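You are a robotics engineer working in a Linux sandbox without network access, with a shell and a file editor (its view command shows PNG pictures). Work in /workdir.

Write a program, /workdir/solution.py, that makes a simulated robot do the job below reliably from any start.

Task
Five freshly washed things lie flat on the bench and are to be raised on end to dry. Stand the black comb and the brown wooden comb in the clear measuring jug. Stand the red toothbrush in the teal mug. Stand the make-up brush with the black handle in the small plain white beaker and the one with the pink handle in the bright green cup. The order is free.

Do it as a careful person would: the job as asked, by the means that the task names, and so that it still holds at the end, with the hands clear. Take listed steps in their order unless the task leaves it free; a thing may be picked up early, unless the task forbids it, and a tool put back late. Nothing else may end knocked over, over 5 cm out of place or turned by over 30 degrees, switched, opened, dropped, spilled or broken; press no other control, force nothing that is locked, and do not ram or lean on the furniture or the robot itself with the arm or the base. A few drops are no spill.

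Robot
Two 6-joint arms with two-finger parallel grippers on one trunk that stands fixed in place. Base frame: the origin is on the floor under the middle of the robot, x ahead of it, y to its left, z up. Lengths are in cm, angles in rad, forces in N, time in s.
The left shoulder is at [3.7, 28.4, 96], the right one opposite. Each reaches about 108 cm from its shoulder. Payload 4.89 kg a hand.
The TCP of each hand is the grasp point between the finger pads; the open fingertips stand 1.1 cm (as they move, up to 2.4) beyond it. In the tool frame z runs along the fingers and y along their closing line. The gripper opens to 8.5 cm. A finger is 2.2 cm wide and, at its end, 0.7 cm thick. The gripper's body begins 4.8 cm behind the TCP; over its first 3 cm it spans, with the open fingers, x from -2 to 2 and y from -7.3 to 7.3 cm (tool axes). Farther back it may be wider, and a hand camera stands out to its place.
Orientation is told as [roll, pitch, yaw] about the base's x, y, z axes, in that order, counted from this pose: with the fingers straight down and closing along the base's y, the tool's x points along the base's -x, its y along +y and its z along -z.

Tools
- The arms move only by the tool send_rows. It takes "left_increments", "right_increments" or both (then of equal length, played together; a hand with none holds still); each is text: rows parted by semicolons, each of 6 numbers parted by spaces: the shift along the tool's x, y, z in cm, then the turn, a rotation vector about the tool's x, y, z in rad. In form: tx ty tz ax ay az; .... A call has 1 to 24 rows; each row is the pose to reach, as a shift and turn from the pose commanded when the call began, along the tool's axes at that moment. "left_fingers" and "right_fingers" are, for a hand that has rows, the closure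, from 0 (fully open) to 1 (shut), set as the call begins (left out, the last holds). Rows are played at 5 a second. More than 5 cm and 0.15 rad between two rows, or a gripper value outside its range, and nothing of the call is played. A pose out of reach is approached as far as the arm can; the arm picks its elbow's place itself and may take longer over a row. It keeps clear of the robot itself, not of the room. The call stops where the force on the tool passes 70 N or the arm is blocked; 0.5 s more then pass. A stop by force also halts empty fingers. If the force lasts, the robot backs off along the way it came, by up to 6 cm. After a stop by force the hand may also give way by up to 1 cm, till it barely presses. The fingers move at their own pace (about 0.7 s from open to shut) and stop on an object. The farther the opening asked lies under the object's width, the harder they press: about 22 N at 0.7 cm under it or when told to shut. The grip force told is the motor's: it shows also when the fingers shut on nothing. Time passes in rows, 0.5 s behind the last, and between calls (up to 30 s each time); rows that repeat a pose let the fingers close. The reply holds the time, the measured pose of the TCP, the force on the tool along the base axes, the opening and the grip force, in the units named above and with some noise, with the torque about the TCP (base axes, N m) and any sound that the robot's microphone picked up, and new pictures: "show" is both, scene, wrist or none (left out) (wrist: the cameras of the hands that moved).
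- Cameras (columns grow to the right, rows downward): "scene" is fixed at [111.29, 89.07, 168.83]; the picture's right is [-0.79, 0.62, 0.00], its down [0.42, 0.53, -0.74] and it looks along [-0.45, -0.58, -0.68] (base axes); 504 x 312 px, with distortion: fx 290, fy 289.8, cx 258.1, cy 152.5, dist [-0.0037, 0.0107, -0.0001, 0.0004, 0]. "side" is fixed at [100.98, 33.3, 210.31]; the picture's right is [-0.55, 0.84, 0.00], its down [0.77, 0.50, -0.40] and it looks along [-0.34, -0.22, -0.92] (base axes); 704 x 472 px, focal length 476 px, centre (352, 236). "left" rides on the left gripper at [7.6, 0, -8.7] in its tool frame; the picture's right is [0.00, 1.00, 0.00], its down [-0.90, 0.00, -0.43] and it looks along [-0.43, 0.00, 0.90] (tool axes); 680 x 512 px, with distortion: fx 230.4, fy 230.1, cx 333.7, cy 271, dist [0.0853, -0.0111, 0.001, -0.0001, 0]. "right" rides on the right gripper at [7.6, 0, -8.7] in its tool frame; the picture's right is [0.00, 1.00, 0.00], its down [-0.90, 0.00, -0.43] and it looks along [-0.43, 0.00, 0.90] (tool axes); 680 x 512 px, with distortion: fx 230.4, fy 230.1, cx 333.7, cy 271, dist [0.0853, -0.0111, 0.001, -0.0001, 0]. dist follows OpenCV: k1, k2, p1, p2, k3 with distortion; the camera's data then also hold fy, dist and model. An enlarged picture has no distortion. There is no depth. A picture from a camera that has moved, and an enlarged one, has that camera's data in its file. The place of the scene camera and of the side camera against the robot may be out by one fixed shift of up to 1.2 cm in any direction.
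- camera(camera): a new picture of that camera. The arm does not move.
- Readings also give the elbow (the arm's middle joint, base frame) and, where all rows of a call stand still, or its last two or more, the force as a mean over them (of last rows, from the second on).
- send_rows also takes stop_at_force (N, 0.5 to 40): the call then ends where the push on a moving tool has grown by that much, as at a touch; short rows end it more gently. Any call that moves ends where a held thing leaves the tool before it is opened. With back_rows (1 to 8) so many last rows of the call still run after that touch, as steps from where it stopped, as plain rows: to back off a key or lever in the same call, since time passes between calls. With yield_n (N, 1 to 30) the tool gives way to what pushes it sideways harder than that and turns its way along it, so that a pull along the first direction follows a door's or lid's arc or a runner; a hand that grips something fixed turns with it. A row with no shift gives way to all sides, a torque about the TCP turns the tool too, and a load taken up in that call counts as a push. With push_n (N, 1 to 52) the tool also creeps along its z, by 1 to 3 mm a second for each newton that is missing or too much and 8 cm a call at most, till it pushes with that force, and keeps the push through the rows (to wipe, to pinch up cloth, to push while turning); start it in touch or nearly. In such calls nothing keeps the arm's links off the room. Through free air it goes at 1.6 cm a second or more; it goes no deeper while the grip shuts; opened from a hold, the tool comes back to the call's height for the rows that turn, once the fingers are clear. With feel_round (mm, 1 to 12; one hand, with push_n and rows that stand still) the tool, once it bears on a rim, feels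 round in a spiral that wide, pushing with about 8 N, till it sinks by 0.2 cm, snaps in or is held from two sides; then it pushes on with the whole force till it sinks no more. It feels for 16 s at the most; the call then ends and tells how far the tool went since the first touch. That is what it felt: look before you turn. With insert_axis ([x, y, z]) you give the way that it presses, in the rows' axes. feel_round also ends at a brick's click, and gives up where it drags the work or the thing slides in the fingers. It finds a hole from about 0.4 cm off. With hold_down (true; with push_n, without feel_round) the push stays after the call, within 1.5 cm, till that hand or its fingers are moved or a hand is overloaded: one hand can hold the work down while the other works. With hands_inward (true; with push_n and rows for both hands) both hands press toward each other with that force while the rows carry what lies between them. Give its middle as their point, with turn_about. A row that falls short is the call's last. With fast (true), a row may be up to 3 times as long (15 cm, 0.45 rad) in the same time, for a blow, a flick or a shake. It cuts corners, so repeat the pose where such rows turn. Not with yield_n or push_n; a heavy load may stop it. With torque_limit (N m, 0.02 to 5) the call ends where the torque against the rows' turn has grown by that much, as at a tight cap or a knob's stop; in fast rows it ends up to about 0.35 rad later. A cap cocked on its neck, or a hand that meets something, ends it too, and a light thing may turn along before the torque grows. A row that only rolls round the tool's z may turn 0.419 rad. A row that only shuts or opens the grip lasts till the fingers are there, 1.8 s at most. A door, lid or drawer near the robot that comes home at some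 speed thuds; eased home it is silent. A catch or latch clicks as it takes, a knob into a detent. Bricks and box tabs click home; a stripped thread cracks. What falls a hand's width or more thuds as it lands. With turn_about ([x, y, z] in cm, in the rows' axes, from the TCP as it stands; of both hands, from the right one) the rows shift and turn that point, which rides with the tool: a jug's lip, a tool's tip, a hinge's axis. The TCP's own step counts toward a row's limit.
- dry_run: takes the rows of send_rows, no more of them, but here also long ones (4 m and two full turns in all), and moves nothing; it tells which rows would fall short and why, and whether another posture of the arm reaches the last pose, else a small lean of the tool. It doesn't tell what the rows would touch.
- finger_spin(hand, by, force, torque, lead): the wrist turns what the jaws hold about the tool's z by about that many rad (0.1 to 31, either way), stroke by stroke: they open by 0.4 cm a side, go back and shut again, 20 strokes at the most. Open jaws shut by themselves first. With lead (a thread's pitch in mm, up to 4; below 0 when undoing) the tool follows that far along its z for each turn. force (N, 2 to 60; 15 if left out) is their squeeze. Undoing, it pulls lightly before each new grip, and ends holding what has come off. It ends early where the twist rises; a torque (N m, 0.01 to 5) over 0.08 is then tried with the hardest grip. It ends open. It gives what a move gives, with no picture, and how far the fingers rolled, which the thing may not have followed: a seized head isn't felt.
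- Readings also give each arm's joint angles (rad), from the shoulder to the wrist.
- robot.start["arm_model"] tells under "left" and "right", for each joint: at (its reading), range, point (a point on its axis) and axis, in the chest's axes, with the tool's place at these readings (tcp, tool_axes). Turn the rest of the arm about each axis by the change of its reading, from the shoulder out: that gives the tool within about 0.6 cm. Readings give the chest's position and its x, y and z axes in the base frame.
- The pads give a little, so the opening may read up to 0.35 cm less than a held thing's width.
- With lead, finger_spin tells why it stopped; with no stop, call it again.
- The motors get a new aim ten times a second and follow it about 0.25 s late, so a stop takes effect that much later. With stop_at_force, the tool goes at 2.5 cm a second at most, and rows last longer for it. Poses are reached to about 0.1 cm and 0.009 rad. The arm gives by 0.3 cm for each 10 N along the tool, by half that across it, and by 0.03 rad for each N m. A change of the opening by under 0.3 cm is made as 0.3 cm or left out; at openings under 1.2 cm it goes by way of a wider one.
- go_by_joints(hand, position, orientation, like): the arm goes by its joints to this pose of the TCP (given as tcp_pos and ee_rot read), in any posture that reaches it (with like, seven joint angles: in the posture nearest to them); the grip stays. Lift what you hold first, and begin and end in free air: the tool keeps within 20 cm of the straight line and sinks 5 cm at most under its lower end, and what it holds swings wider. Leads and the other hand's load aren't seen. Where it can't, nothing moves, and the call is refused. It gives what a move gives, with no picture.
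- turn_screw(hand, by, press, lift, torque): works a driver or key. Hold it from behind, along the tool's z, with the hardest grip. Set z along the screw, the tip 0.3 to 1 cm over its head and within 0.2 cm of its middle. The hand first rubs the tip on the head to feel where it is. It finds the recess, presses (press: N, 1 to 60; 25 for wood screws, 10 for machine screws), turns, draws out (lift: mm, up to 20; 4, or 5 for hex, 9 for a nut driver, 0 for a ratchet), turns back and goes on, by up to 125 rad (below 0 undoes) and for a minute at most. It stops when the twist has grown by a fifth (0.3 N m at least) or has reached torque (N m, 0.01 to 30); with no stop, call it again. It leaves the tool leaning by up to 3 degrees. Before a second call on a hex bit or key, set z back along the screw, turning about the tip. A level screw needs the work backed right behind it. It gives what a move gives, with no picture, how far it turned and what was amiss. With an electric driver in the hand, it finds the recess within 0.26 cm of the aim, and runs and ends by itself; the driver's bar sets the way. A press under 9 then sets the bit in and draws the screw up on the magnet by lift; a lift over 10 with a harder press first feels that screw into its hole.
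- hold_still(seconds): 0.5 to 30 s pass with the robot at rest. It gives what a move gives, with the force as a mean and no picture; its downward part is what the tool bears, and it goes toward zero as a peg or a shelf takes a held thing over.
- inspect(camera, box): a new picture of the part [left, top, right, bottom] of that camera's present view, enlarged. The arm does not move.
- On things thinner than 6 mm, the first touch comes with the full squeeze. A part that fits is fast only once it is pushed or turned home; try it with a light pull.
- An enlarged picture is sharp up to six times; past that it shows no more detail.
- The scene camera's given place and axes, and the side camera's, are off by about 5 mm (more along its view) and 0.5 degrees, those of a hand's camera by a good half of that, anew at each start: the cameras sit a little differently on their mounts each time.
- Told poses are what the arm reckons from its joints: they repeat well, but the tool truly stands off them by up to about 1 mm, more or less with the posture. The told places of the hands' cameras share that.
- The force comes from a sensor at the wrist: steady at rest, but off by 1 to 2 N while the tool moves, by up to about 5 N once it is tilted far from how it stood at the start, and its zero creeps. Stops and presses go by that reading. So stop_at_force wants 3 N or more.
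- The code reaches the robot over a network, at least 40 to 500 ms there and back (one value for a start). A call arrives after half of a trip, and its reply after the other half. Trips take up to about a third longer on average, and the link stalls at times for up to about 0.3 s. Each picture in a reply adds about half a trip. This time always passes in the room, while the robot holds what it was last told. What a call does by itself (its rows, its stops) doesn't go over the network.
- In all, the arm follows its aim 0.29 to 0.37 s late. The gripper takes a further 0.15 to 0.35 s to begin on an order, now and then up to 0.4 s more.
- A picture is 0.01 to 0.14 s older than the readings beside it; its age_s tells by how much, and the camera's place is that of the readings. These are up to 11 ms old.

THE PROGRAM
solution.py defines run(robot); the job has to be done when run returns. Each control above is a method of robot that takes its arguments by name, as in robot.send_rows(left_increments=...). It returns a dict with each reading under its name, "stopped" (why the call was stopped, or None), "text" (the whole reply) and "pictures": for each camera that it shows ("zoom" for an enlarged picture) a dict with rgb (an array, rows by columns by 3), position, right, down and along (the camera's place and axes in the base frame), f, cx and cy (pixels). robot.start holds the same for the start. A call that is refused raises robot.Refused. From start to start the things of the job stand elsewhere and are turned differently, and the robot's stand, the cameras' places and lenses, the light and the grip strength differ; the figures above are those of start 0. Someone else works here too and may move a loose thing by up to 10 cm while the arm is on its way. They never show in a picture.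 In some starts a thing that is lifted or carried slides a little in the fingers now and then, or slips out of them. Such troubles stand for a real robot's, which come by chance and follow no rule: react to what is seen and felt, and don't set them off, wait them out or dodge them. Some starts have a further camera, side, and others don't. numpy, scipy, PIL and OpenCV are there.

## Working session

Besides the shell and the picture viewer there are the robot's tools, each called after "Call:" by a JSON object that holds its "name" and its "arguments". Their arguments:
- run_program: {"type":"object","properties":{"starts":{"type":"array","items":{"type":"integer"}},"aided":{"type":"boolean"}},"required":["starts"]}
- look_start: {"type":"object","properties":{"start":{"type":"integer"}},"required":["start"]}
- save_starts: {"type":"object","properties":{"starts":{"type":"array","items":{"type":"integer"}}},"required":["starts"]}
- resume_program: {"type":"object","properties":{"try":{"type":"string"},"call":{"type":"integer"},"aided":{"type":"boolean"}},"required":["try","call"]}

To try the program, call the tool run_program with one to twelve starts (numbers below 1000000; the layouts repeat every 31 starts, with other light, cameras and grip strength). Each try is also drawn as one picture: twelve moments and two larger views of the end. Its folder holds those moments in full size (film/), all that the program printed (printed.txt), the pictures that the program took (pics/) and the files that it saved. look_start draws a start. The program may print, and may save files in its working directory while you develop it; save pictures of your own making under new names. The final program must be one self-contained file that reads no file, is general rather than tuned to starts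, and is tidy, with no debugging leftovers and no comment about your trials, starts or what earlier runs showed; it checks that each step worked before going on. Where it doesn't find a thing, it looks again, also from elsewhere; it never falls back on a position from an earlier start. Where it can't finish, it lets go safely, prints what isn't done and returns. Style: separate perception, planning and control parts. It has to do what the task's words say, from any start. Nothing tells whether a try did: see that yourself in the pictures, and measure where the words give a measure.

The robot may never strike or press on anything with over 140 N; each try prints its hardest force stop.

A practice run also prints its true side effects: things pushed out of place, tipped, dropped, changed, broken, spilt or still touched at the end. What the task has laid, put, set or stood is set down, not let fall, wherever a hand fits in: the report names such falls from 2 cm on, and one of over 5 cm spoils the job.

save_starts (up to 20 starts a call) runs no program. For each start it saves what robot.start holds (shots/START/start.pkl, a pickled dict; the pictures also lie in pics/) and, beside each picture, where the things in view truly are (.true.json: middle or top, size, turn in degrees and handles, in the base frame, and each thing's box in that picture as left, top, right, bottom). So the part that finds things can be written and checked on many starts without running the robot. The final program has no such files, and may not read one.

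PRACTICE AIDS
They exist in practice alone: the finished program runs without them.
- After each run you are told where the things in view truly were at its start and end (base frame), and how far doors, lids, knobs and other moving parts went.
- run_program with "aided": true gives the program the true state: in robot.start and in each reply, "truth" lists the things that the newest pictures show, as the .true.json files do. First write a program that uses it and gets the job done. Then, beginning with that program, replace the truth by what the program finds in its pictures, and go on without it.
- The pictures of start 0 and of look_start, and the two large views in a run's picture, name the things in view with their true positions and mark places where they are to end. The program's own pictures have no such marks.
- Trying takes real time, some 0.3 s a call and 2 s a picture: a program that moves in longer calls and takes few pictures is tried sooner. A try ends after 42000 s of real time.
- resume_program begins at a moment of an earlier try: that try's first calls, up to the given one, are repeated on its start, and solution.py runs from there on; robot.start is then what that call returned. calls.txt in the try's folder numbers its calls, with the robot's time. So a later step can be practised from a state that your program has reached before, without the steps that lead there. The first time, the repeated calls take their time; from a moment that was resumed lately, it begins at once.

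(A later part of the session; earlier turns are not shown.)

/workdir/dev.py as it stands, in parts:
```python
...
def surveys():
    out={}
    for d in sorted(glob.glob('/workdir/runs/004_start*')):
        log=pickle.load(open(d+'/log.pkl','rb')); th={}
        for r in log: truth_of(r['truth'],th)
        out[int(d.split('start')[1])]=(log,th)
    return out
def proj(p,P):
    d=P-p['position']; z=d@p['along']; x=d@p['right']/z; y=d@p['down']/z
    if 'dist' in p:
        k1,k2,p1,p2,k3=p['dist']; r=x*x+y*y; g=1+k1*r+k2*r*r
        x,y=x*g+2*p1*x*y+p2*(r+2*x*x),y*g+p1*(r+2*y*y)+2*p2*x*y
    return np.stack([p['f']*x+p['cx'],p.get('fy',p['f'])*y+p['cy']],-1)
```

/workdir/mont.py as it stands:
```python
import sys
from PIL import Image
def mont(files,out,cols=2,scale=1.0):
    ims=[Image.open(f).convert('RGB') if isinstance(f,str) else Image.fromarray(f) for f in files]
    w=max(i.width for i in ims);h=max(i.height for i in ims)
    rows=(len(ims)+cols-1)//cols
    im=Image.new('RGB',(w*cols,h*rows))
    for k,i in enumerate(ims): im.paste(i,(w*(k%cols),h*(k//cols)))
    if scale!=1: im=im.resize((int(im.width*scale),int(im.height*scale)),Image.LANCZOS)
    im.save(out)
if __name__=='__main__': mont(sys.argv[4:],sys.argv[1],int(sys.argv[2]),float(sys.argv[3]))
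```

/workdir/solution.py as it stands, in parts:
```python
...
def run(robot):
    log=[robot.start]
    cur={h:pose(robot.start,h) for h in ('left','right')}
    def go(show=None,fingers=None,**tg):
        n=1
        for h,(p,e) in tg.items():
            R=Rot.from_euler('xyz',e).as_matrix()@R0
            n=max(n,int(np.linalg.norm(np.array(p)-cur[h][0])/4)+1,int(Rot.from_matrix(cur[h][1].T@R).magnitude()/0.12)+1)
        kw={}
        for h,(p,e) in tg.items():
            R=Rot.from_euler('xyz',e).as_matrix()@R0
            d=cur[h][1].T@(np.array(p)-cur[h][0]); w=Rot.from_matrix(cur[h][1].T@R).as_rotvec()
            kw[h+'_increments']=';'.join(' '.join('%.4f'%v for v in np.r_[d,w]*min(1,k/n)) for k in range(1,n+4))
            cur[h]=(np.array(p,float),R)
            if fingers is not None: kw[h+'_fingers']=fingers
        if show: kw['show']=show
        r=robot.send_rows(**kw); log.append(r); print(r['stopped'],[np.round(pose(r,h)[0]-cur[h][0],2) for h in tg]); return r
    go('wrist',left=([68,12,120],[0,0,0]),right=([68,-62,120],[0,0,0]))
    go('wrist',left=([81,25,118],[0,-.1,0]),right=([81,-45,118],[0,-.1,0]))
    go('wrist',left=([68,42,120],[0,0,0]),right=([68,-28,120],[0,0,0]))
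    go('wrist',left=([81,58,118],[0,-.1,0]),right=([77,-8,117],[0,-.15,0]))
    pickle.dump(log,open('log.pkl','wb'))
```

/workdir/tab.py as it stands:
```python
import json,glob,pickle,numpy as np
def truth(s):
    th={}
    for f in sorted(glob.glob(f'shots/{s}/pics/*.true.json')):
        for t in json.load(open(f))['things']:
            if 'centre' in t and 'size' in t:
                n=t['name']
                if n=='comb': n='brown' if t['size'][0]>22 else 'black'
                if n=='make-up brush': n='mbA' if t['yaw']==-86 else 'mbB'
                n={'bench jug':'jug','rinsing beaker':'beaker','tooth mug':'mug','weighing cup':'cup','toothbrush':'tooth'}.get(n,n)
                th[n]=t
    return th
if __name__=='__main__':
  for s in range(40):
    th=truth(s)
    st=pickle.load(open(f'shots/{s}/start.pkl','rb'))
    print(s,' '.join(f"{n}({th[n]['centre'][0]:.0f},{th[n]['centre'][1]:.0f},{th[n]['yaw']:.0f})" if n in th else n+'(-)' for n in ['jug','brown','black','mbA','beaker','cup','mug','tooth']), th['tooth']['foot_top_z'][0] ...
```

View /workdir/m1.png

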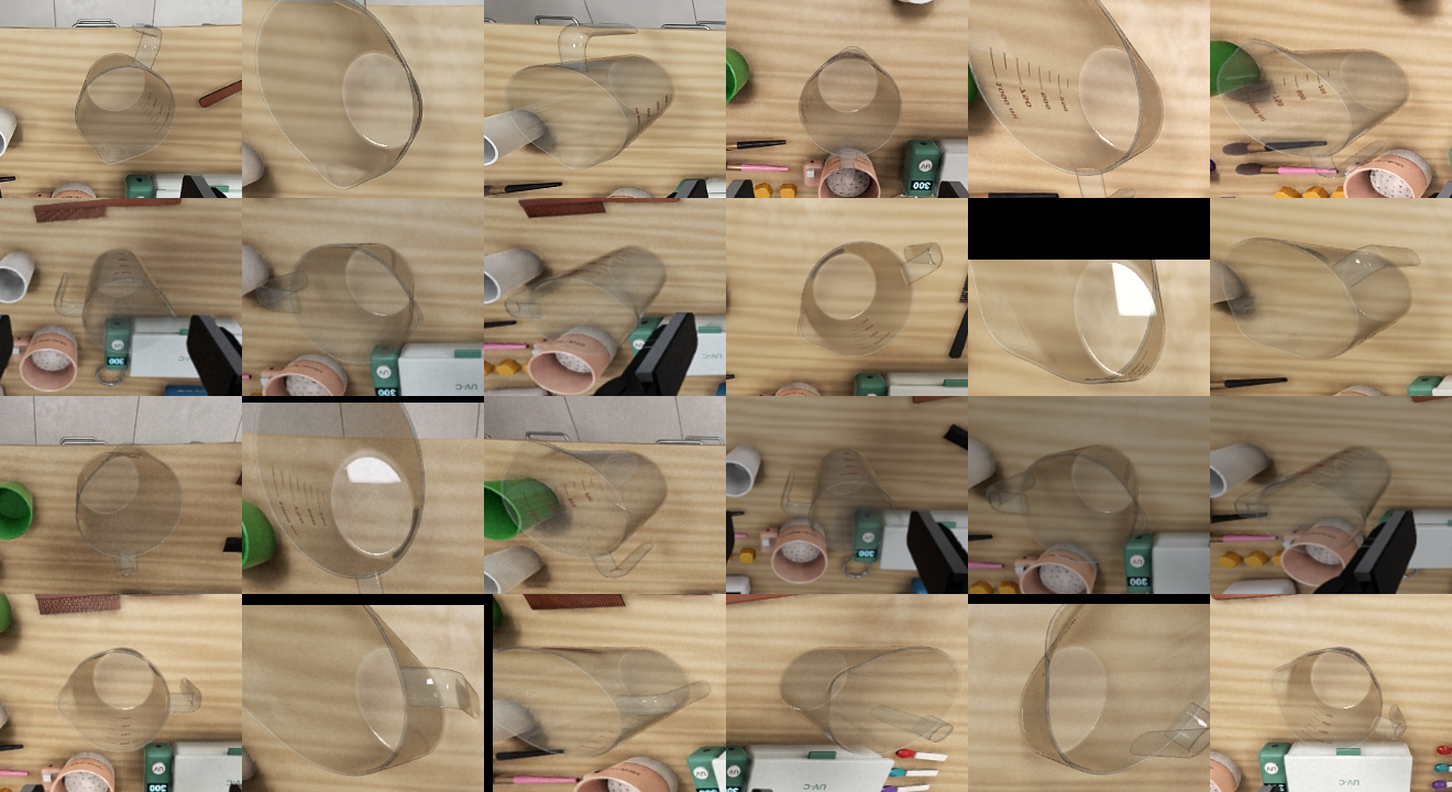

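```bash
cd /workdir; python3 - <<'E'
from dev import *
from scipy.spatial.transform import Rotation as Rot
R0=np.diag([-1.,1,-1])
def pose(r,h): return np.array(r[h+'_tcp_pos']), Rot.from_euler('xyz',r[h+'_ee_rot']).as_matrix()@R0
S=surveys(); out=[]
for s in (1,13,26):
    log,th=S[s]
    for h in ('left','right'):
        im=np.max([r['pictures'][h]['rgb'] for r in log],0)
        r=log[1];p=r['pictures'][h];t,R=pose(r,h)
        print(((p['position']-t)@R).round(2),(p['along']@R).round(3),(p['right']@R).round(3))
        k=2.6; x0,y0=190,290
        im=cv2.resize((255*(im[y0:y0+130,x0:x0+290]/255.)**.6).astype('u1'),None,fx=k,fy=k,interpolation=cv2.INTER_CUBIC)
        for sg in(1,-1):
            P=np.array([[x,sg*y,z] for x in(1.1,-1.1) for y in(4.25,4.95) for z in(1.1,-2.65)])
            uv=(proj(p,t+P@R.T)-[x0,y0]+.5)*k-.5
            for a in range(8):
                for b in (1,2,4):
                    if a&b==0: cv2.line(im,tuple(uv[a].astype(int)),tuple(uv[a|b].astype(int)),(255,0,0),1)
        out.append(im)
mont(out,'m1.png',2)
E
```

```text
[ 7.64  0.04 -8.74] [-0.431  0.     0.902] [0. 1. 0.]
[ 7.62 -0.02 -8.65] [-0.431  0.     0.902] [0. 1. 0.]
[ 7.61  0.03 -8.74] [-0.431 -0.     0.902] [-0.001  1.     0.   ]
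[ 7.63  0.04 -8.66] [-0.431  0.     0.902] [-0.  1. -0.]
[ 7.64  0.   -8.76] [-0.429  0.001  0.903] [ 0.001  1.    -0.   ]
[ 7.62  0.   -8.67] [-0.43   0.     0.903] [0.001 1.    0.   ]
```

View /workdir/m1.png

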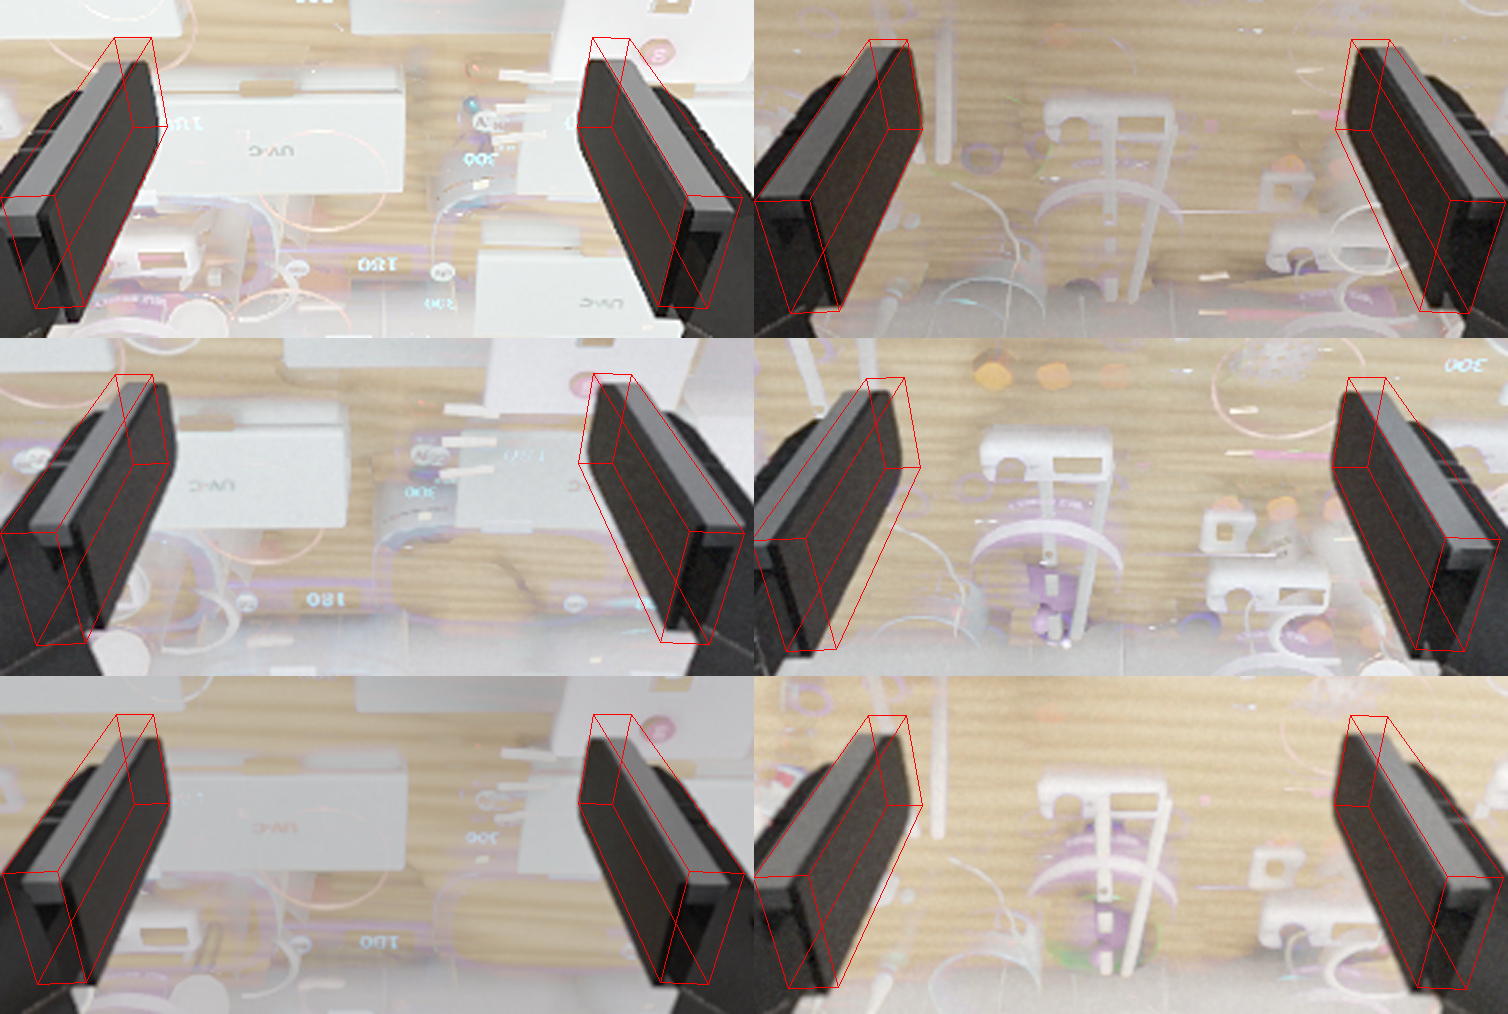

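```bash
cd /workdir; cat > col.py <<'E'
from dev import *
from scipy.spatial.transform import Rotation as Rot
from scipy import ndimage, optimize
R0=np.diag([-1.,1,-1])
def pose(r,h): return np.array(r[h+'_tcp_pos']), Rot.from_euler('xyz',r[h+'_ee_rot']).as_matrix()@R0
def calib(rs,h,tip=0.9,X=1.1,Y=4.25):
    r=rs[-1];p=r['pictures'][h];t,R=pose(r,h)
    im=np.log(np.max([q['pictures'][h]['rgb'] for q in rs],0).mean(2)+20).astype('f4')
    P=[];N=[]
    for sg in (1,-1):
        for f in np.linspace(.2,.8,5): P.append([X,sg*(Y+.7*f),tip]);N.append([0,0,1])
        for f in np.linspace(-.8,.8,8): P.append([X*f,sg*Y,tip]);N.append([0,-sg,0])
        for z in np.linspace(0.5,-2.2,10): P.append([-X,sg*Y,z]);N.append([0,-sg,0])
    P=np.array(P);N=np.array(N)
    def cost(d,s):
        o=proj(p,t+(P-d+s*N)@R.T);i=proj(p,t+(P-d-s*N)@R.T)
        g=lambda uv: ndimage.map_coordinates(im,uv[:,::-1].T,order=1)
        return -(g(o)-g(i)).mean()
    G=np.stack(np.meshgrid(*[np.arange(-.6,.61,.15)]*3),-1).reshape(-1,3)
    d=G[np.argmin([cost(g,.15) for g in G])]
    for s in (.1,.05):
        o=optimize.minimize(cost,d,args=(s,),method='Nelder-Mead',options=dict(initial_simplex=d+np.r_[np.zeros((1,3)),.1*np.eye(3)],xatol=.005));d=o.x
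    return d,o.fun
S=surveys()
if __name__=='__main__':
  D=[]
  for s,(log,th) in S.items():
    for h in('left','right'):
        print(s,h,calib(log,h)[0].round(2),calib(log[:1],h)[0].round(2))
  for s in range(40):
    st=pickle.load(open(f'shots/{s}/start.pkl','rb'))
    for h in('left','right'): D.append(calib([st],h)[0])
  D=np.array(D);print(np.median(D,0),D.mean(0),D.std(0),np.percentile(D,[5,95],axis=0))
  parts={'blackcomb':[('black comb',-7,.4,.4),('black comb',-7,-.4,.4)],'brown':[('brown comb',-9,.4,.4),('brown comb',-9,-.4,.4)],
   'red':[('toothbrush',-2,0,.8)],'bristle':[('toothbrush',7.8,0,1.4)],'pink':[('pink brush',-1,0,1)],'blackb':[('black brush',-1,0,1)],'gold':[('black brush',2.3,0,1),('pink brush',2.3,0,1)],'head':[('black brush',5.5,0,1),('pink brush',5.5,0,1)],
   'mug':[('mug',0,0,z) for z in(2,5,9)],'cup':[('cup',0,0,z) for z in(2,4,7)],'beaker':[('beaker',0,0,z) for z in(2,4,7)],'jug':[('jug',0,0,z) for z in(3,6)]}
  out={k:[] for k in parts}
  for s,(log,th) in S.items():
    for h in('left','right'):
      d=calib(log,h)[0]
      for r in log[1:]:
        p=dict(r['pictures'][h]);p['position']=p['position']+pose(r,h)[1]@d
        l=np.log(cv2.GaussianBlur(p['rgb'].astype('f4'),(0,0),.7)+10)
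        a=l[...,0]-l[...,1];b=l[...,1]-l[...,2];L=l.mean(2)
        w=(a>.03)&(a<.4)&(b>.12)&(b<.6)&(L>3.8)
        a0,b0=np.median(a[w]),np.median(b[w]); w=(abs(a-a0)<.07)&(abs(b-b0)<.14)&(L>3.6)
        Lw=cv2.GaussianBlur(L*w,(0,0),20)/(cv2.GaussianBlur(w.astype('f4'),(0,0),20)+1e-6)
        out.setdefault('wood0',[]).append([a0,b0,np.median(L[w])])
        out.setdefault('wood',[]).extend(np.stack([a-a0,b-b0,L-Lw],-1)[w][::500])
        for k,ps in parts.items():
            v=[]
            for n,u,t,z in ps:
                c,sn=np.cos(th[n]['yaw']),np.sin(th[n]['yaw'])
                x,y=proj(p,np.r_[th[n]['xy']+[u*c-t*sn,u*sn+t*c],86+z]).round().astype(int)
                if 60<x<620 and 0<y<295: v.append([a[y,x]-a0,b[y,x]-b0,L[y,x]-Lw[y,x]])
            if k in('blackcomb','brown') and v: v=[min(v,key=lambda q:q[2])]
            out[k]+=v
  for k,v in out.items(): print(k.ljust(10),len(v),' | '.join(' '.join('%5.2f'%x for x in q) for q in np.percentile(v,[2,15,50,85,98],axis=0).T))
E
python3 col.py
```

```text
1 left [0.18 0.05 0.24] [ 0.13  0.1  -0.06]
1 right [-0.23 -0.1   0.3 ] [-0.21 -0.1   0.33]
10 left [-0.21 -0.11 -0.01] [-0.21 -0.06  0.18]
10 right [-0.42  0.14 -0.28] [-0.41  0.18 -0.22]
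13 left [ 0.01 -0.11 -0.33] [ 0.01 -0.13 -0.32]
13 right [-0.14  0.26  0.33] [-0.18  0.27  0.1 ]
20 left [-0.12 -0.28  0.01] [-0.12 -0.27  0.  ]
20 right [ 0.12 -0.16 -0.54] [ 0.17 -0.16 -0.3 ]
25 left [0.05 0.46 0.16] [0.03 0.42 0.14]
25 right [-0.16  0.21  0.24] [-0.14  0.24  0.29]
26 left [ 0.3  -0.03 -0.31] [ 0.27 -0.02 -0.36]
26 right [-0.01  0.14 -0.02] [ 0.    0.14 -0.01]
29 left [-0.09 -0.03 -0.04] [-0.13 -0.05 -0.05]
29 right [-0.51 -0.11  0.43] [-0.48 -0.1   0.42]
7 left [-0.08 -0.41  0.  ] [-0.1 -0.4  0. ]
7 right [-0.54  0.21  0.49] [-0.54  0.19  0.49]
[-0.08787685  0.03993254 -0.04289009] [-0.07495946  0.0413219  -0.05105905] [0.23231352 0.17321454 0.30315901] [[-0.47896522 -0.27398532 -0.46833144]
 [ 0.28027609  0.2859385   0.44395601]]
blackcomb  28 -0.15 -0.11 -0.09 -0.04  0.04 | -0.31 -0.28 -0.24 -0.15 -0.06 | -1.53 -1.43 -1.31 -1.03 -0.02
brown      24  0.14  0.27  0.34  0.40  0.42 | -0.05 -0.03  0.01  0.05  0.08 | -1.24 -0.68 -0.57 -0.50 -0.44
red        26  0.45  0.86  1.17  1.26  1.32 | -0.34 -0.33 -0.30 -0.26 -0.08 | -0.80 -0.74 -0.68 -0.54 -0.36
bristle    26 -0.47 -0.16 -0.14 -0.12 -0.08 | -0.28 -0.27 -0.25 -0.22 -0.17 | -0.40 -0.32 -0.19  0.05  0.25
pink       24  0.14  0.21  0.29  0.34  0.37 | -0.43 -0.43 -0.42 -0.40 -0.37 |  0.16  0.21  0.27  0.31  0.37
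blackb     36 -0.13 -0.11 -0.09 -0.05  0.02 | -0.30 -0.26 -0.24 -0.20 -0.07 | -1.44 -1.36 -1.08 -0.78 -0.57
gold       60 -0.15 -0.04  0.02  0.12  0.15 | -0.21 -0.11 -0.04  0.06  0.11 | -0.39 -0.29  0.20  0.41  0.64
head       64 -0.61  0.10  0.16  0.21  0.28 | -0.26 -0.16 -0.11 -0.09 -0.06 | -1.24 -1.02 -0.84 -0.70 -0.53
mug        74 -1.62 -1.41 -1.04 -0.55 -0.14 | -0.39 -0.35 -0.27 -0.18 -0.15 | -2.29 -1.58 -0.75 -0.40  0.41
cup        93 -1.44 -1.27 -0.93 -0.65 -0.21 | -0.20  0.25  0.56  0.80  0.95 | -2.08 -1.74 -1.02 -0.55  0.28
beaker     96 -0.15 -0.14 -0.12 -0.08 -0.02 | -0.24 -0.22 -0.21 -0.16 -0.08 | -0.66 -0.41 -0.08  0.28  0.40
jug        73 -0.06 -0.05 -0.03 -0.01  0.01 | -0.10 -0.07 -0.05 -0.02 -0.01 | -0.05 -0.01  0.04  0.08  0.13
wood0      64  0.10  0.12  0.14  0.16  0.18 |  0.19  0.21  0.24  0.26  0.28 |  4.77  4.90  5.06  5.16  5.23
wood       18823 -0.06 -0.04 -0.00  0.04  0.06 | -0.11 -0.05 -0.00  0.04  0.06 | -0.37 -0.06  0.01  0.08  0.16
```

```bash
cd /workdir
python3 - <<'E'
s=open('/workdir/solution.py').read()
i=s.index("    go('wrist',left=([68,12")
s=s[:i]+'''    Y=lambda yaw,pitch: (Rot.from_euler('y',pitch)*Rot.from_euler('z',yaw)).as_euler('xyz')
    go('wrist',left=([68,10,120],[0,0,0]),right=([68,-62,120],[0,0,0]))
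    go('wrist',left=([68,36,120],[0,0,0]),right=([68,-36,120],[0,0,0]))
    go('wrist',left=([68,62,120],[0,0,0]),right=([68,-10,120],[0,0,0]))
    go('wrist',left=([89,52,116],Y(-1.57,-.35)),right=([86,-11,116],Y(1.57,-.4)))
    go('wrist',left=([87,15,116],Y(-1.57,-.4)),right=([89,-48,116],Y(1.57,-.35)))
    pickle.dump(log,open('log.pkl','wb'))
'''
s=s.replace("print(r['stopped'],[np.round(pose(r,h)[0]-cur[h][0],2) for h in tg]); return r","[print('off',h,tg[h]) for h in tg if np.linalg.norm(pose(r,h)[0]-cur[h][0])>.3]; return r")
open('/workdir/solution.py','w').write(s)
E
```

```text
(no output)
```

Call:
{"name": "run_program", "arguments": {"starts": [32,38,41,44,57,61]}}

```text
start 32: the program ran to its end; ended at 17 s after 5 calls; force stops 0; side effects: none; picture: runs/005_start32/film.png
truly, at the start (base frame, cm): toothbrush middle [83.5, -50.8, 86.7], turned 64.0 degrees; tooth mug top [85.1, -31.5, 86.5], turned -30.0 degrees; comb middle [83.9, 49.8, 86.2], turned -92.0 degrees; bench jug top [71.7, 16.0, 86.4], turned 163.0 degrees; comb middle [69.0, 41.0, 86.2], turned -60.0 degrees; make-up brush middle [91.3, -11.0, 87.0], turned -86.0 degrees; rinse beaker top [78.6, -4.4, 86.5], turned -144.0 degrees; make-up brush middle [96.2, -11.0, 87.0], turned -95.0 degrees; soda cup top [71.2, -29.2, 86.5], turned -101.0 degrees; bench jug middle [70.3, 16.4, 93.2], turned 163.0 degrees; weighing cup middle [71.2, -29.2, 89.8], turned -101.0 degrees; ultraviolet steriliser box start button middle [92.8, 20.9, 91.2], slid to -0.0 (shut 0.0, open 0.3); ultraviolet steriliser box lid middle [94.9, 34.0, 91.7], turned to -0.0 degrees (shut 0.0, open 100.0); rinsing beaker middle [78.6, -4.4, 90.0], turned -144.0 degrees; ultraviolet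 steriliser box middle [95.0, 31.6, 88.5], turned -90.0 degrees; tooth mug middle [85.1, -31.5, 91.0], turned -30.0 degrees
truly, at the end (base frame, cm): toothbrush middle [83.5, -50.8, 86.7], turned 64.0 degrees; tooth mug top [85.1, -31.5, 86.5], turned -30.0 degrees; comb middle [83.9, 49.8, 86.2], turned -92.0 degrees; bench jug top [71.7, 16.0, 86.4], turned 163.0 degrees; comb middle [69.0, 41.0, 86.2], turned -60.0 degrees; make-up brush middle [91.3, -11.0, 87.0], turned -86.0 degrees; rinse beaker top [78.6, -4.4, 86.5], turned -144.0 degrees; make-up brush middle [96.2, -11.0, 87.0], turned -95.0 degrees; soda cup top [71.2, -29.2, 86.5], turned -101.0 degrees; ultraviolet steriliser box start button middle [92.8, 20.9, 91.2], slid to -0.0 (shut 0.0, open 0.3); bench jug middle [70.3, 16.4, 93.2], turned 163.0 degrees; heated roller middle [96.2, -40.1, 89.0], turned -90.0 degrees; brush washer pad middle [97.0, 8.0, 89.3], turned to 0.0 degrees (shut 0.0, open 360.0); heated roller middle [95.0, -34.9, 89.0], turned -90.0 degrees; brush washer middle [97.0, 6.4, 89.8], turned -90.0 degrees; tooth mug middle [85.1, -31.5, 91.0], turned -30.0 degrees
truly, parts that move: ultraviolet steriliser box start button slides from 0 (shut) to 3 (open) mm: -0 at the start, -0 to -0 on the way, -0 at the end; ultraviolet steriliser box lid turns from 0 (shut) to 100 (open) degrees: -0 at the start, -0 to -0 on the way, -0 at the end; electric toothbrush power button slides from 0 (shut) to 3 (open) mm: -0 at the start, -0 to -0 on the way, -0 at the end; brush washer pad turns from 0 (shut) to 360 (open) degrees: 0 at the start, 0 to 0 on the way, 0 at the end; brush washer switch slides from 0 (shut) to 18 (open) mm: 0 at the start, 0 to 0 on the way, 0 at the end

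start 38: the program ran to its end; ended at 19 s after 5 calls; force stops 0; side effects: none; picture: runs/005_start38/film.png
truly, at the start (base frame, cm): toothbrush middle [67.4, -61.3, 86.7], turned 140.0 degrees; tooth mug top [61.2, -25.3, 86.5], turned -117.0 degrees; comb middle [63.3, 65.3, 86.2], turned -137.0 degrees; bench jug top [68.9, 37.7, 86.4], turned 65.0 degrees; comb middle [55.7, 32.0, 86.2], turned -85.0 degrees; make-up brush middle [81.3, -6.0, 87.0], turned -86.0 degrees; rinse beaker top [62.8, 10.8, 86.5], turned -95.0 degrees; make-up brush middle [86.2, -6.0, 87.0], turned -95.0 degrees; soda cup top [63.4, -8.1, 86.5], turned -53.0 degrees; tooth mug middle [61.2, -25.3, 91.0], turned -117.0 degrees; weighing cup middle [63.4, -8.1, 89.8], turned -53.0 degrees; bench jug middle [69.5, 39.0, 93.2], turned 65.0 degrees; rinsing beaker middle [62.8, 10.8, 90.0], turned -95.0 degrees; heated roller middle [85.0, -19.5, 89.0], turned -90.0 degrees; heated roller middle [86.2, -24.7, 89.0], turned -90.0 degrees; heated roller middle [85.0, -29.9, 89.0], turned -90.0 degrees
truly, at the end (base frame, cm): toothbrush middle [67.4, -61.3, 86.7], turned 140.0 degrees; tooth mug top [61.2, -25.3, 86.5], turned -117.0 degrees; comb middle [63.3, 65.3, 86.2], turned -137.0 degrees; bench jug top [68.9, 37.7, 86.4], turned 65.0 degrees; comb middle [55.7, 32.0, 86.2], turned -85.0 degrees; make-up brush middle [81.3, -6.0, 87.0], turned -86.0 degrees; rinse beaker top [62.8, 10.8, 86.5], turned -95.0 degrees; make-up brush middle [86.2, -6.0, 87.0], turned -95.0 degrees; soda cup top [63.4, -8.1, 86.5], turned -53.0 degrees; brush washer pad middle [87.0, 13.0, 89.3], turned to 0.0 degrees (shut 0.0, open 360.0); toothbrush head middle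 [88.8, -73.0, 104.9], turned -90.0 degrees; ultraviolet steriliser box start button middle [82.8, 25.9, 91.2], slid to -0.0 (shut 0.0, open 0.3); brush washer middle [87.0, 11.4, 89.8], turned -90.0 degrees; brush washer switch middle [85.8, 6.1, 89.3], slid to 0.0 (shut 0.0, open 1.8); straightener arm middle [96.3, -55.4, 87.8], turned to 9.0 degrees (shut 0.0, open 9.0); heated roller middle [86.2, -35.1, 89.0], turned -90.0 degrees
truly, parts that move: electric toothbrush power button slides from 0 (shut) to 3 (open) mm: -0 at the start, -0 to -0 on the way, -0 at the end; brush washer switch slides from 0 (shut) to 18 (open) mm: 0 at the start, 0 to 0 on the way, 0 at the end; ultraviolet steriliser box start button slides from 0 (shut) to 3 (open) mm: -0 at the start, -0 to -0 on the way, -0 at the end; ultraviolet steriliser box lid turns from 0 (shut) to 100 (open) degrees: -0 at the start, -0 to -0 on the way, -0 at the end; wax warmer dial turns from 0 (shut) to 180 (open) degrees: 0 at the start, 0 to 0 on the way, 0 at the end; ultrasonic cleaner lid turns from 0 (shut) to 105 (open) degrees: -0 at the start, -0 to -0 on the way, -0 at the end; ultrasonic cleaner start button slides from 0 (shut) to 3 (open) mm: -0 at the start, -0 to -0 on the way, -0 at the end; brush washer pad turns from 0 (shut) to 360 (open) degrees: 0 at the start, 0 to 0 on the way, 0 at the end

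start 41: the program ran to its end; ended at 20 s after 5 calls; force stops 0; side effects: none; picture: runs/005_start41/film.png
truly, at the start (base frame, cm): toothbrush middle [69.7, -45.2, 86.7], turned -119.0 degrees; comb middle [66.4, 51.7, 86.2], turned 85.0 degrees; bench jug top [70.2, 12.7, 86.4], turned -1.0 degrees; comb middle [56.4, 48.4, 86.2], turned -87.0 degrees; make-up brush middle [81.3, -6.0, 87.0], turned -86.0 degrees; rinse beaker top [55.8, 20.8, 86.5], turned 107.0 degrees; make-up brush middle [86.2, -6.0, 87.0], turned -95.0 degrees; soda cup top [68.0, -6.6, 86.5], turned -156.0 degrees; rinsing beaker middle [55.8, 20.8, 90.0], turned 107.0 degrees; tooth mug middle [57.1, -25.9, 91.0], turned -14.0 degrees; bench jug middle [71.7, 12.7, 93.2], turned -1.0 degrees; weighing cup middle [68.0, -6.6, 89.8], turned -156.0 degrees; ultraviolet steriliser box start button middle [82.8, 25.9, 91.2], slid to -0.0 (shut 0.0, open 0.3); heated roller middle [85.0, -19.5, 89.0], turned -90.0 degrees; ultraviolet steriliser box lid middle [84.9, 39.0, 91.7], turned to -0.0 degrees (shut 0.0, open 100.0); ultraviolet steriliser box middle [85.0, 36.6, 88.5], turned -90.0 degrees
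truly, at the end (base frame, cm): toothbrush middle [69.7, -45.2, 86.7], turned -119.0 degrees; tooth mug top [57.1, -25.9, 86.5], turned -14.0 degrees; comb middle [66.4, 51.7, 86.2], turned 85.0 degrees; bench jug top [70.2, 12.7, 86.4], turned -1.0 degrees; comb middle [56.4, 48.4, 86.2], turned -87.0 degrees; make-up brush middle [81.3, -6.0, 87.0], turned -86.0 degrees; rinse beaker top [55.8, 20.8, 86.5], turned 107.0 degrees; make-up brush middle [86.2, -6.0, 87.0], turned -95.0 degrees; soda cup top [68.0, -6.6, 86.5], turned -156.0 degrees; brush washer pad middle [87.0, 13.0, 89.3], turned to 0.0 degrees (shut 0.0, open 360.0); ultraviolet steriliser box start button middle [82.8, 25.9, 91.2], slid to -0.0 (shut 0.0, open 0.3); toothbrush head middle [88.8, -73.0, 104.9], turned -90.0 degrees; brush washer middle [87.0, 11.5, 89.8], turned -90.0 degrees; brush washer switch middle [85.8, 6.1, 89.3], slid to 0.0 (shut 0.0, open 1.8); bench jug middle [71.7, 12.7, 93.2], turned -1.0 degrees; heated roller middle [86.2, -35.1, 89.0], turned -90.0 degrees
truly, parts that move: ultraviolet steriliser box start button slides from 0 (shut) to 3 (open) mm: -0 at the start, -0 to -0 on the way, -0 at the end; ultraviolet steriliser box lid turns from 0 (shut) to 100 (open) degrees: -0 at the start, -0 to -0 on the way, -0 at the end; electric toothbrush power button slides from 0 (shut) to 3 (open) mm: -0 at the start, -0 to -0 on the way, -0 at the end; brush washer switch slides from 0 (shut) to 18 (open) mm: 0 at the start, 0 to 0 on the way, 0 at the end; wax warmer dial turns from 0 (shut) to 180 (open) degrees: 0 at the start, 0 to 0 on the way, 0 at the end; ultrasonic cleaner lid turns from 0 (shut) to 105 (open) degrees: -0 at the start, -0 to -0 on the way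, -0 at the end; ultrasonic cleaner start button slides from 0 (shut) to 3 (open) mm: -0 at the start, -0 to -0 on the way, -0 at the end; brush washer pad turns from 0 (shut) to 360 (open) degrees: 0 at the start, 0 to 0 on the way, 0 at the end

start 44: the program ran to its end; ended at 16 s after 5 calls; force stops 0; side effects: none; picture: runs/005_start44/film.png
truly, at the start (base frame, cm): toothbrush middle [80.7, -61.3, 86.7], turned -170.0 degrees; tooth mug top [68.9, -44.8, 86.5], turned 149.0 degrees; comb middle [77.3, 49.1, 86.2], turned -31.0 degrees; bench jug top [80.4, 15.9, 86.4], turned -96.0 degrees; comb middle [68.4, 13.6, 86.2], turned 95.0 degrees; make-up brush middle [91.3, -16.0, 87.0], turned -86.0 degrees; rinse beaker top [78.7, -2.1, 86.5], turned -108.0 degrees; make-up brush middle [96.2, -16.0, 87.0], turned -95.0 degrees; soda cup top [81.3, -23.9, 86.5], turned 43.0 degrees; tooth mug middle [68.9, -44.8, 91.0], turned 149.0 degrees; bench jug middle [80.3, 14.4, 93.2], turned -96.0 degrees; weighing cup middle [81.3, -23.9, 89.8], turned 43.0 degrees; rinsing beaker middle [78.7, -2.1, 90.0], turned -108.0 degrees; heated roller middle [95.0, -39.9, 89.0], turned -90.0 degrees; heated roller middle [96.2, -45.1, 89.0], turned -90.0 degrees; heated roller middle [96.2, -34.7, 89.0], turned -90.0 degrees
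truly, at the end (base frame, cm): toothbrush middle [80.7, -61.3, 86.7], turned -170.0 degrees; tooth mug top [68.9, -44.8, 86.5], turned 149.0 degrees; comb middle [77.3, 49.1, 86.2], turned -31.0 degrees; bench jug top [80.4, 15.9, 86.4], turned -96.0 degrees; comb middle [68.4, 13.6, 86.2], turned 95.0 degrees; make-up brush middle [91.3, -16.0, 87.0], turned -86.0 degrees; rinse beaker top [78.7, -2.1, 86.5], turned -108.0 degrees; make-up brush middle [96.2, -16.0, 87.0], turned -95.0 degrees; soda cup top [81.3, -23.9, 86.5], turned 43.0 degrees; bench jug middle [80.3, 14.4, 93.2], turned -96.0 degrees; ultraviolet steriliser box start button middle [92.8, 15.9, 91.2], slid to -0.0 (shut 0.0, open 0.3); heated roller middle [96.2, -45.1, 89.0], turned -90.0 degrees; heated roller middle [95.0, -39.9, 89.0], turned -90.0 degrees; ultraviolet steriliser box lid middle [94.9, 29.0, 91.7], turned to -0.0 degrees (shut 0.0, open 100.0); ultraviolet steriliser box middle [95.0, 26.6, 88.5], turned -90.0 degrees; heated roller middle [96.2, -34.7, 89.0], turned -90.0 degrees
truly, parts that move: ultraviolet steriliser box start button slides from 0 (shut) to 3 (open) mm: -0 at the start, -0 to -0 on the way, -0 at the end; brush washer pad turns from 0 (shut) to 360 (open) degrees: 0 at the start, 0 to 0 on the way, 0 at the end; ultraviolet steriliser box lid turns from 0 (shut) to 100 (open) degrees: -0 at the start, -0 to -0 on the way, -0 at the end; brush washer switch slides from 0 (shut) to 18 (open) mm: 0 at the start, 0 to 0 on the way, 0 at the end; nail lamp timer button slides from 0 (shut) to 3 (open) mm: -0 at the start, -0 to -0 on the way, -0 at the end

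start 57: the program ran to its end; ended at 16 s after 5 calls; force stops 0; side effects: none; picture: runs/005_start57/film.png
truly, at the start (base frame, cm): toothbrush middle [71.3, -51.2, 86.7], turned 163.0 degrees; tooth mug top [83.9, -15.0, 86.5], turned 169.0 degrees; comb middle [78.0, 42.2, 86.2], turned 62.0 degrees; bench jug top [81.7, 16.2, 86.4], turned -96.0 degrees; comb middle [65.5, 38.7, 86.2], turned -80.0 degrees; make-up brush middle [91.3, -11.0, 87.0], turned -86.0 degrees; rinse beaker top [79.0, -1.8, 86.5], turned -17.0 degrees; make-up brush middle [96.2, -11.0, 87.0], turned -95.0 degrees; soda cup top [80.0, -27.9, 86.5], turned 82.0 degrees; bench jug middle [81.5, 14.7, 93.2], turned -96.0 degrees; weighing cup middle [80.0, -27.9, 89.8], turned 82.0 degrees; tooth mug middle [83.9, -15.0, 91.0], turned 169.0 degrees; ultraviolet steriliser box start button middle [92.8, 20.9, 91.2], slid to -0.0 (shut 0.0, open 0.3); ultraviolet steriliser box lid middle [94.9, 34.0, 91.7], turned to -0.0 degrees (shut 0.0, open 100.0); ultraviolet steriliser box middle [95.0, 31.6, 88.5], turned -90.0 degrees; rinsing beaker middle [79.0, -1.8, 90.0], turned -17.0 degrees
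truly, at the end (base frame, cm): toothbrush middle [71.3, -51.2, 86.7], turned 163.0 degrees; tooth mug top [83.9, -15.0, 86.5], turned 169.0 degrees; comb middle [78.0, 42.2, 86.2], turned 62.0 degrees; bench jug top [81.7, 16.2, 86.4], turned -96.0 degrees; comb middle [65.5, 38.7, 86.2], turned -80.0 degrees; make-up brush middle [91.3, -11.0, 87.0], turned -86.0 degrees; rinse beaker top [79.0, -1.8, 86.5], turned -17.0 degrees; make-up brush middle [96.2, -11.0, 87.0], turned -95.0 degrees; soda cup top [80.0, -27.9, 86.5], turned 82.0 degrees; bench jug middle [81.5, 14.7, 93.2], turned -96.0 degrees; ultraviolet steriliser box start button middle [92.8, 20.9, 91.2], slid to -0.0 (shut 0.0, open 0.3); heated roller middle [96.2, -40.1, 89.0], turned -90.0 degrees; brush washer pad middle [97.0, 8.0, 89.3], turned to 0.0 degrees (shut 0.0, open 360.0); heated roller middle [95.0, -34.9, 89.0], turned -90.0 degrees; brush washer middle [97.0, 6.4, 89.8], turned -90.0 degrees; brush washer switch middle [95.8, 1.1, 89.3], slid to 0.0 (shut 0.0, open 1.8)
truly, parts that move: ultraviolet steriliser box start button slides from 0 (shut) to 3 (open) mm: -0 at the start, -0 to -0 on the way, -0 at the end; ultraviolet steriliser box lid turns from 0 (shut) to 100 (open) degrees: -0 at the start, -0 to -0 on the way, -0 at the end; electric toothbrush power button slides from 0 (shut) to 3 (open) mm: -0 at the start, -0 to -0 on the way, -0 at the end; brush washer pad turns from 0 (shut) to 360 (open) degrees: 0 at the start, 0 to 0 on the way, 0 at the end; brush washer switch slides from 0 (shut) to 18 (open) mm: 0 at the start, 0 to 0 on the way, 0 at the end

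start 61: the program ran to its end; ended at 16 s after 5 calls; force stops 0; side effects: none; picture: runs/005_start61/film.png
truly, at the start (base frame, cm): toothbrush middle [65.6, -62.1, 86.7], turned 142.0 degrees; comb middle [77.9, 52.5, 86.2], turned -70.0 degrees; bench jug top [64.8, 7.4, 86.4], turned 26.0 degrees; comb middle [64.7, 36.3, 86.2], turned 71.0 degrees; make-up brush middle [86.3, -16.0, 87.0], turned -86.0 degrees; rinse beaker top [63.0, -14.7, 86.5], turned 27.0 degrees; make-up brush middle [91.2, -16.0, 87.0], turned -95.0 degrees; soda cup top [74.2, -18.8, 86.5], turned 92.0 degrees; bench jug middle [66.1, 8.0, 93.2], turned 26.0 degrees; tooth mug middle [65.8, -42.4, 91.0], turned -128.0 degrees; rinsing beaker middle [63.0, -14.7, 90.0], turned 27.0 degrees; weighing cup middle [74.2, -18.8, 89.8], turned 92.0 degrees; ultraviolet steriliser box start button middle [87.8, 15.9, 91.2], slid to -0.0 (shut 0.0, open 0.3); ultraviolet steriliser box lid middle [89.9, 29.0, 91.7], turned to -0.0 degrees (shut 0.0, open 100.0); ultraviolet steriliser box middle [90.0, 26.6, 88.5], turned -90.0 degrees; heated roller middle [90.0, -29.5, 89.0], turned -90.0 degrees
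truly, at the end (base frame, cm): toothbrush middle [65.6, -62.1, 86.7], turned 142.0 degrees; tooth mug top [65.8, -42.4, 86.5], turned -128.0 degrees; comb middle [77.9, 52.5, 86.2], turned -70.0 degrees; bench jug top [64.8, 7.4, 86.4], turned 26.0 degrees; comb middle [64.7, 36.3, 86.2], turned 71.0 degrees; make-up brush middle [86.3, -16.0, 87.0], turned -86.0 degrees; rinse beaker top [63.0, -14.7, 86.5], turned 27.0 degrees; make-up brush middle [91.2, -16.0, 87.0], turned -95.0 degrees; soda cup top [74.2, -18.8, 86.5], turned 92.0 degrees; ultraviolet steriliser box start button middle [87.8, 15.9, 91.2], slid to -0.0 (shut 0.0, open 0.3); heated roller middle [91.2, -45.1, 89.0], turned -90.0 degrees; heated roller middle [90.0, -39.9, 89.0], turned -90.0 degrees; ultraviolet steriliser box lid middle [89.9, 29.0, 91.7], turned to -0.0 degrees (shut 0.0, open 100.0); brush washer pad middle [92.0, 3.0, 89.3], turned to 0.0 degrees (shut 0.0, open 360.0); ultraviolet steriliser box middle [90.0, 26.6, 88.5], turned -90.0 degrees; heated roller middle [91.2, -34.7, 89.0], turned -90.0 degrees
truly, parts that move: ultraviolet steriliser box start button slides from 0 (shut) to 3 (open) mm: -0 at the start, -0 to -0 on the way, -0 at the end; ultraviolet steriliser box lid turns from 0 (shut) to 100 (open) degrees: -0 at the start, -0 to -0 on the way, -0 at the end; brush washer pad turns from 0 (shut) to 360 (open) degrees: 0 at the start, 0 to 0 on the way, 0 at the end; brush washer switch slides from 0 (shut) to 18 (open) mm: 0 at the start, 0 to 0 on the way, 0 at the end; nail lamp timer button slides from 0 (shut) to 3 (open) mm: -0 at the start, -0 to -0 on the way, -0 at the end
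```

```bash
cd /workdir
mkdir -p src; cat > src/p0_base.py <<'E'
"""Stand two combs, a toothbrush and two make-up brushes in their vessels.

Each thing is pinched near its head by a hand that leans over that head, turned
upright, and set down handle first so that it leans on the vessel's rim.

Parts: descriptions, perception (hand cameras only), planning, control, the job.
Lengths are in cm and angles in rad; places are in the base frame.
"""
from dataclasses import dataclass, field, replace
from itertools import combinations, product

import cv2
import numpy as np
from scipy import ndimage, optimize
from scipy.spatial.transform import Rotation

HANDS = ("left", "right")
UP = np.array([0.0, 0.0, 1.0])
TOOL_DOWN = np.diag([-1.0, 1.0, -1.0])


def unit(v):
    v = np.asarray(v, float)
    return v / np.maximum(np.linalg.norm(v, axis=-1, keepdims=True), 1e-9)


def heading(angle):
    """Level unit vectors at the given compass angles."""
    angle = np.asarray(angle, float)
    return np.stack([np.cos(angle), np.sin(angle), np.zeros_like(angle)], -1)


def turn(vector):
    """Rotation matrices of rotation vectors, of any leading shape."""
    vector = np.asarray(vector, float)
    return Rotation.from_rotvec(vector.reshape(-1, 3)).as_matrix().reshape(vector.shape + (3,))


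def frame(position, axes):
    """4x4 poses from positions and 3x3 matrices whose columns are the axes."""
    shape = np.broadcast_shapes(np.shape(position)[:-1], np.shape(axes)[:-2])
    pose = np.zeros(shape + (4, 4))
    pose[..., :3, :3], pose[..., :3, 3], pose[..., 3, 3] = axes, position, 1.0
    return pose


def transform(pose, points):
    """Points (n, 3) carried by poses (..., 4, 4), as (..., n, 3)."""
    return points @ np.swapaxes(pose[..., :3, :3], -1, -2) + pose[..., None, :3, 3]


def shifted(pose, offset):
    return frame(pose[..., :3, 3] + offset, pose[..., :3, :3])


def combos(*values):
    """Every combination of the given values, one per row."""
    return np.stack(np.meshgrid(*values, indexing="ij"), -1).reshape(-1, len(values))


def tool_pose(reading, hand):
    axes = Rotation.from_euler("xyz", reading[hand + "_ee_rot"]).as_matrix() @ TOOL_DOWN
    return frame(np.array(reading[hand + "_tcp_pos"], float), axes)

E
cat > ba.py <<'E'
import time,sys
exec(open('src/p0_base.py').read())
from dev import *
import col
def rays(p,uv):
    K=np.array([[p['f'],0,p['cx']],[0,p.get('fy',p['f']),p['cy']],[0,0,1]])
    n=cv2.undistortPoints(uv.reshape(-1,1,2).astype('f8'),K,np.array(p['dist'])).reshape(-1,2)
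    return unit(n[:,:1]*p['right']+n[:,1:]*p['down']+p['along'])
def meet(o1,d1,o2,d2):
    n=np.cross(d1,d2); nn=(n*n).sum(-1)+1e-9; b=o2-o1
    t1=(np.cross(b,d2)*n).sum(-1)/nn; t2=(np.cross(b,d1)*n).sum(-1)/nn
    return (o1+t1[...,None]*d1+o2+t2[...,None]*d2)/2,(b*n).sum(-1)/np.sqrt(nn)
def ba(log):
    V=[]
    sift=cv2.SIFT_create(1500,contrastThreshold=.015)
    for r in log[1:]:
        for hi,h in enumerate(HANDS):
            p=r['pictures'][h];T=tool_pose(r,h)
            X,Y=np.meshgrid(np.arange(48,115,.16),p['position'][1]+np.arange(-45,45,.16),indexing='ij')
            P=np.stack([X,Y,X*0+88],-1)
            d=P-p['position'];uv=proj(p,P).astype('f4')
            ok=(uv[...,0]>3)&(uv[...,0]<676)&(uv[...,1]>3)&(uv[...,1]<295)&(unit(d)@p['along']>.45)
            im=cv2.remap(cv2.cvtColor(p['rgb'],cv2.COLOR_RGB2GRAY),uv[...,0],uv[...,1],cv2.INTER_LINEAR)
            kp=sift.detect(im,ok.astype('u1'))
            kp=list({k.pt:k for k in kp}.values())
            for k in kp:k.angle=0
            kp,des=sift.compute(im,kp)
            pt=np.array([k.pt for k in kp])-.25
            W=np.stack([48+.16*pt[:,1],Y[0,0]+.16*pt[:,0],88+0*pt[:,0]],-1)
            V.append((hi,T[:3,:3],p['position'],unit(W-p['position']),des))
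    M=[]
    for a,b in combinations(V,2):
        if np.linalg.norm(a[2]-b[2])>55: continue
        m=cv2.BFMatcher().knnMatch(a[4],b[4],k=2)
        ij=np.array([(x.queryIdx,x.trainIdx) for x,y in m if x.distance<.75*y.distance]).reshape(-1,2)
        P,g=meet(a[2],a[3][ij[:,0]],b[2],b[3][ij[:,1]])
        for i,j in ij[(abs(g)<1.5)&(abs(P[:,2]-92)<14)]: M.append((a[0],a[1],a[2],a[3][i],b[0],b[1],b[2],b[3][j]))
    M=[np.array(c) for c in zip(*M)]
    def ray(x,h,R,o,d):
        e=x.reshape(2,6)[h]; w=np.einsum('nij,nj->ni',R,e[:,3:])
        return o+np.einsum('nij,nj->ni',R,e[:,:3]),d+np.cross(w,d)
    sig=np.tile([.3]*3+[.005]*3,2)
    def res(x): return np.r_[meet(*ray(x*sig,*M[:4]),*ray(x*sig,*M[4:]))[1]/.1,x]
    x=optimize.least_squares(res,np.zeros(12),loss='soft_l1').x
    x=optimize.least_squares(res,x,loss='cauchy').x
    P,g=meet(*ray(x*sig,*M[:4]),*ray(x*sig,*M[4:])); z=P[abs(g)<.15,2]
    print(len(g),np.median(abs(g)).round(3),np.histogram(z,np.arange(85,88,.2))[0])
    return (x*sig).reshape(2,6)
for d in sorted(glob.glob('runs/005*')):
    log=pickle.load(open(d+'/log.pkl','rb'));t=time.time();x=ba(log);t=time.time()-t
    for i,h in enumerate(HANDS): print('  ',h,x[i,:3].round(2),np.degrees(x[i,3:]).round(2),col.calib(log,h)[0].round(2),round(t,1))
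E
python3 ba.py
```

```text
242 0.083 [ 4  1  9 10 12 17 26 23  4  6  3  5  1  2]
   left [ 0.13 -0.07 -0.16] [ 0.    0.12 -0.15] [ 0.14 -0.16 -0.07] 1.0
   right [-0.29 -0.36  0.54] [-0.28 -0.17 -0.14] [-0.23 -0.21  0.59] 1.0
266 0.053 [ 4  2  2  5  9  6 26 32 23 14 15  8  9  5]
   left [-0.16  0.18  0.11] [0.06 0.01 0.08] [-0.21  0.02  0.49] 0.7
   right [ 0.13 -0.11 -0.54] [ 0.1  -0.15 -0.21] [-0.03 -0.16 -0.2 ] 0.7
334 0.064 [ 2  0  2  3  8 16 48 31 30 16 11  7  0  9]
   left [-0.24  0.34 -0.17] [-0.14 -0.11  0.27] [-0.28  0.12  0.45] 0.8
   right [-0.04  0.14 -0.48] [-0.27 -0.28  0.2 ] [-0.3   0.13 -0.19] 0.8
281 0.067 [15 14 17 31 29 21 10  8  5  2  2  1  3  2]
   left [-0.   -0.36 -0.  ] [-0.1   0.05 -0.01] [ 0.15 -0.35 -0.39] 0.8
   right [-0.31 -0.12  0.28] [0.03 0.07 0.17] [-0.1  -0.35 -0.12] 0.8
231 0.076 [ 1  3  6 11 16 40 25 23  8  4  1  1  1  1]
   left [0.36 0.3  0.12] [-0.06 -0.02 -0.03] [0.4  0.2  0.11] 0.8
   right [-0.11  0.12 -0.5 ] [ 0.05 -0.01  0.05] [-0.09  0.13 -0.46] 0.8
323 0.088 [ 1  4  7  4  8  6 26 32 30 18 13  1  3  6]
   left [-0.27  0.15  0.24] [ 0.26  0.16 -0.13] [-0.22  0.06  0.57] 0.9
   right [ 0.24  0.13 -0.34] [ 0.16 -0.46  0.16] [-0.07 -0.01 -0.27] 0.9
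```

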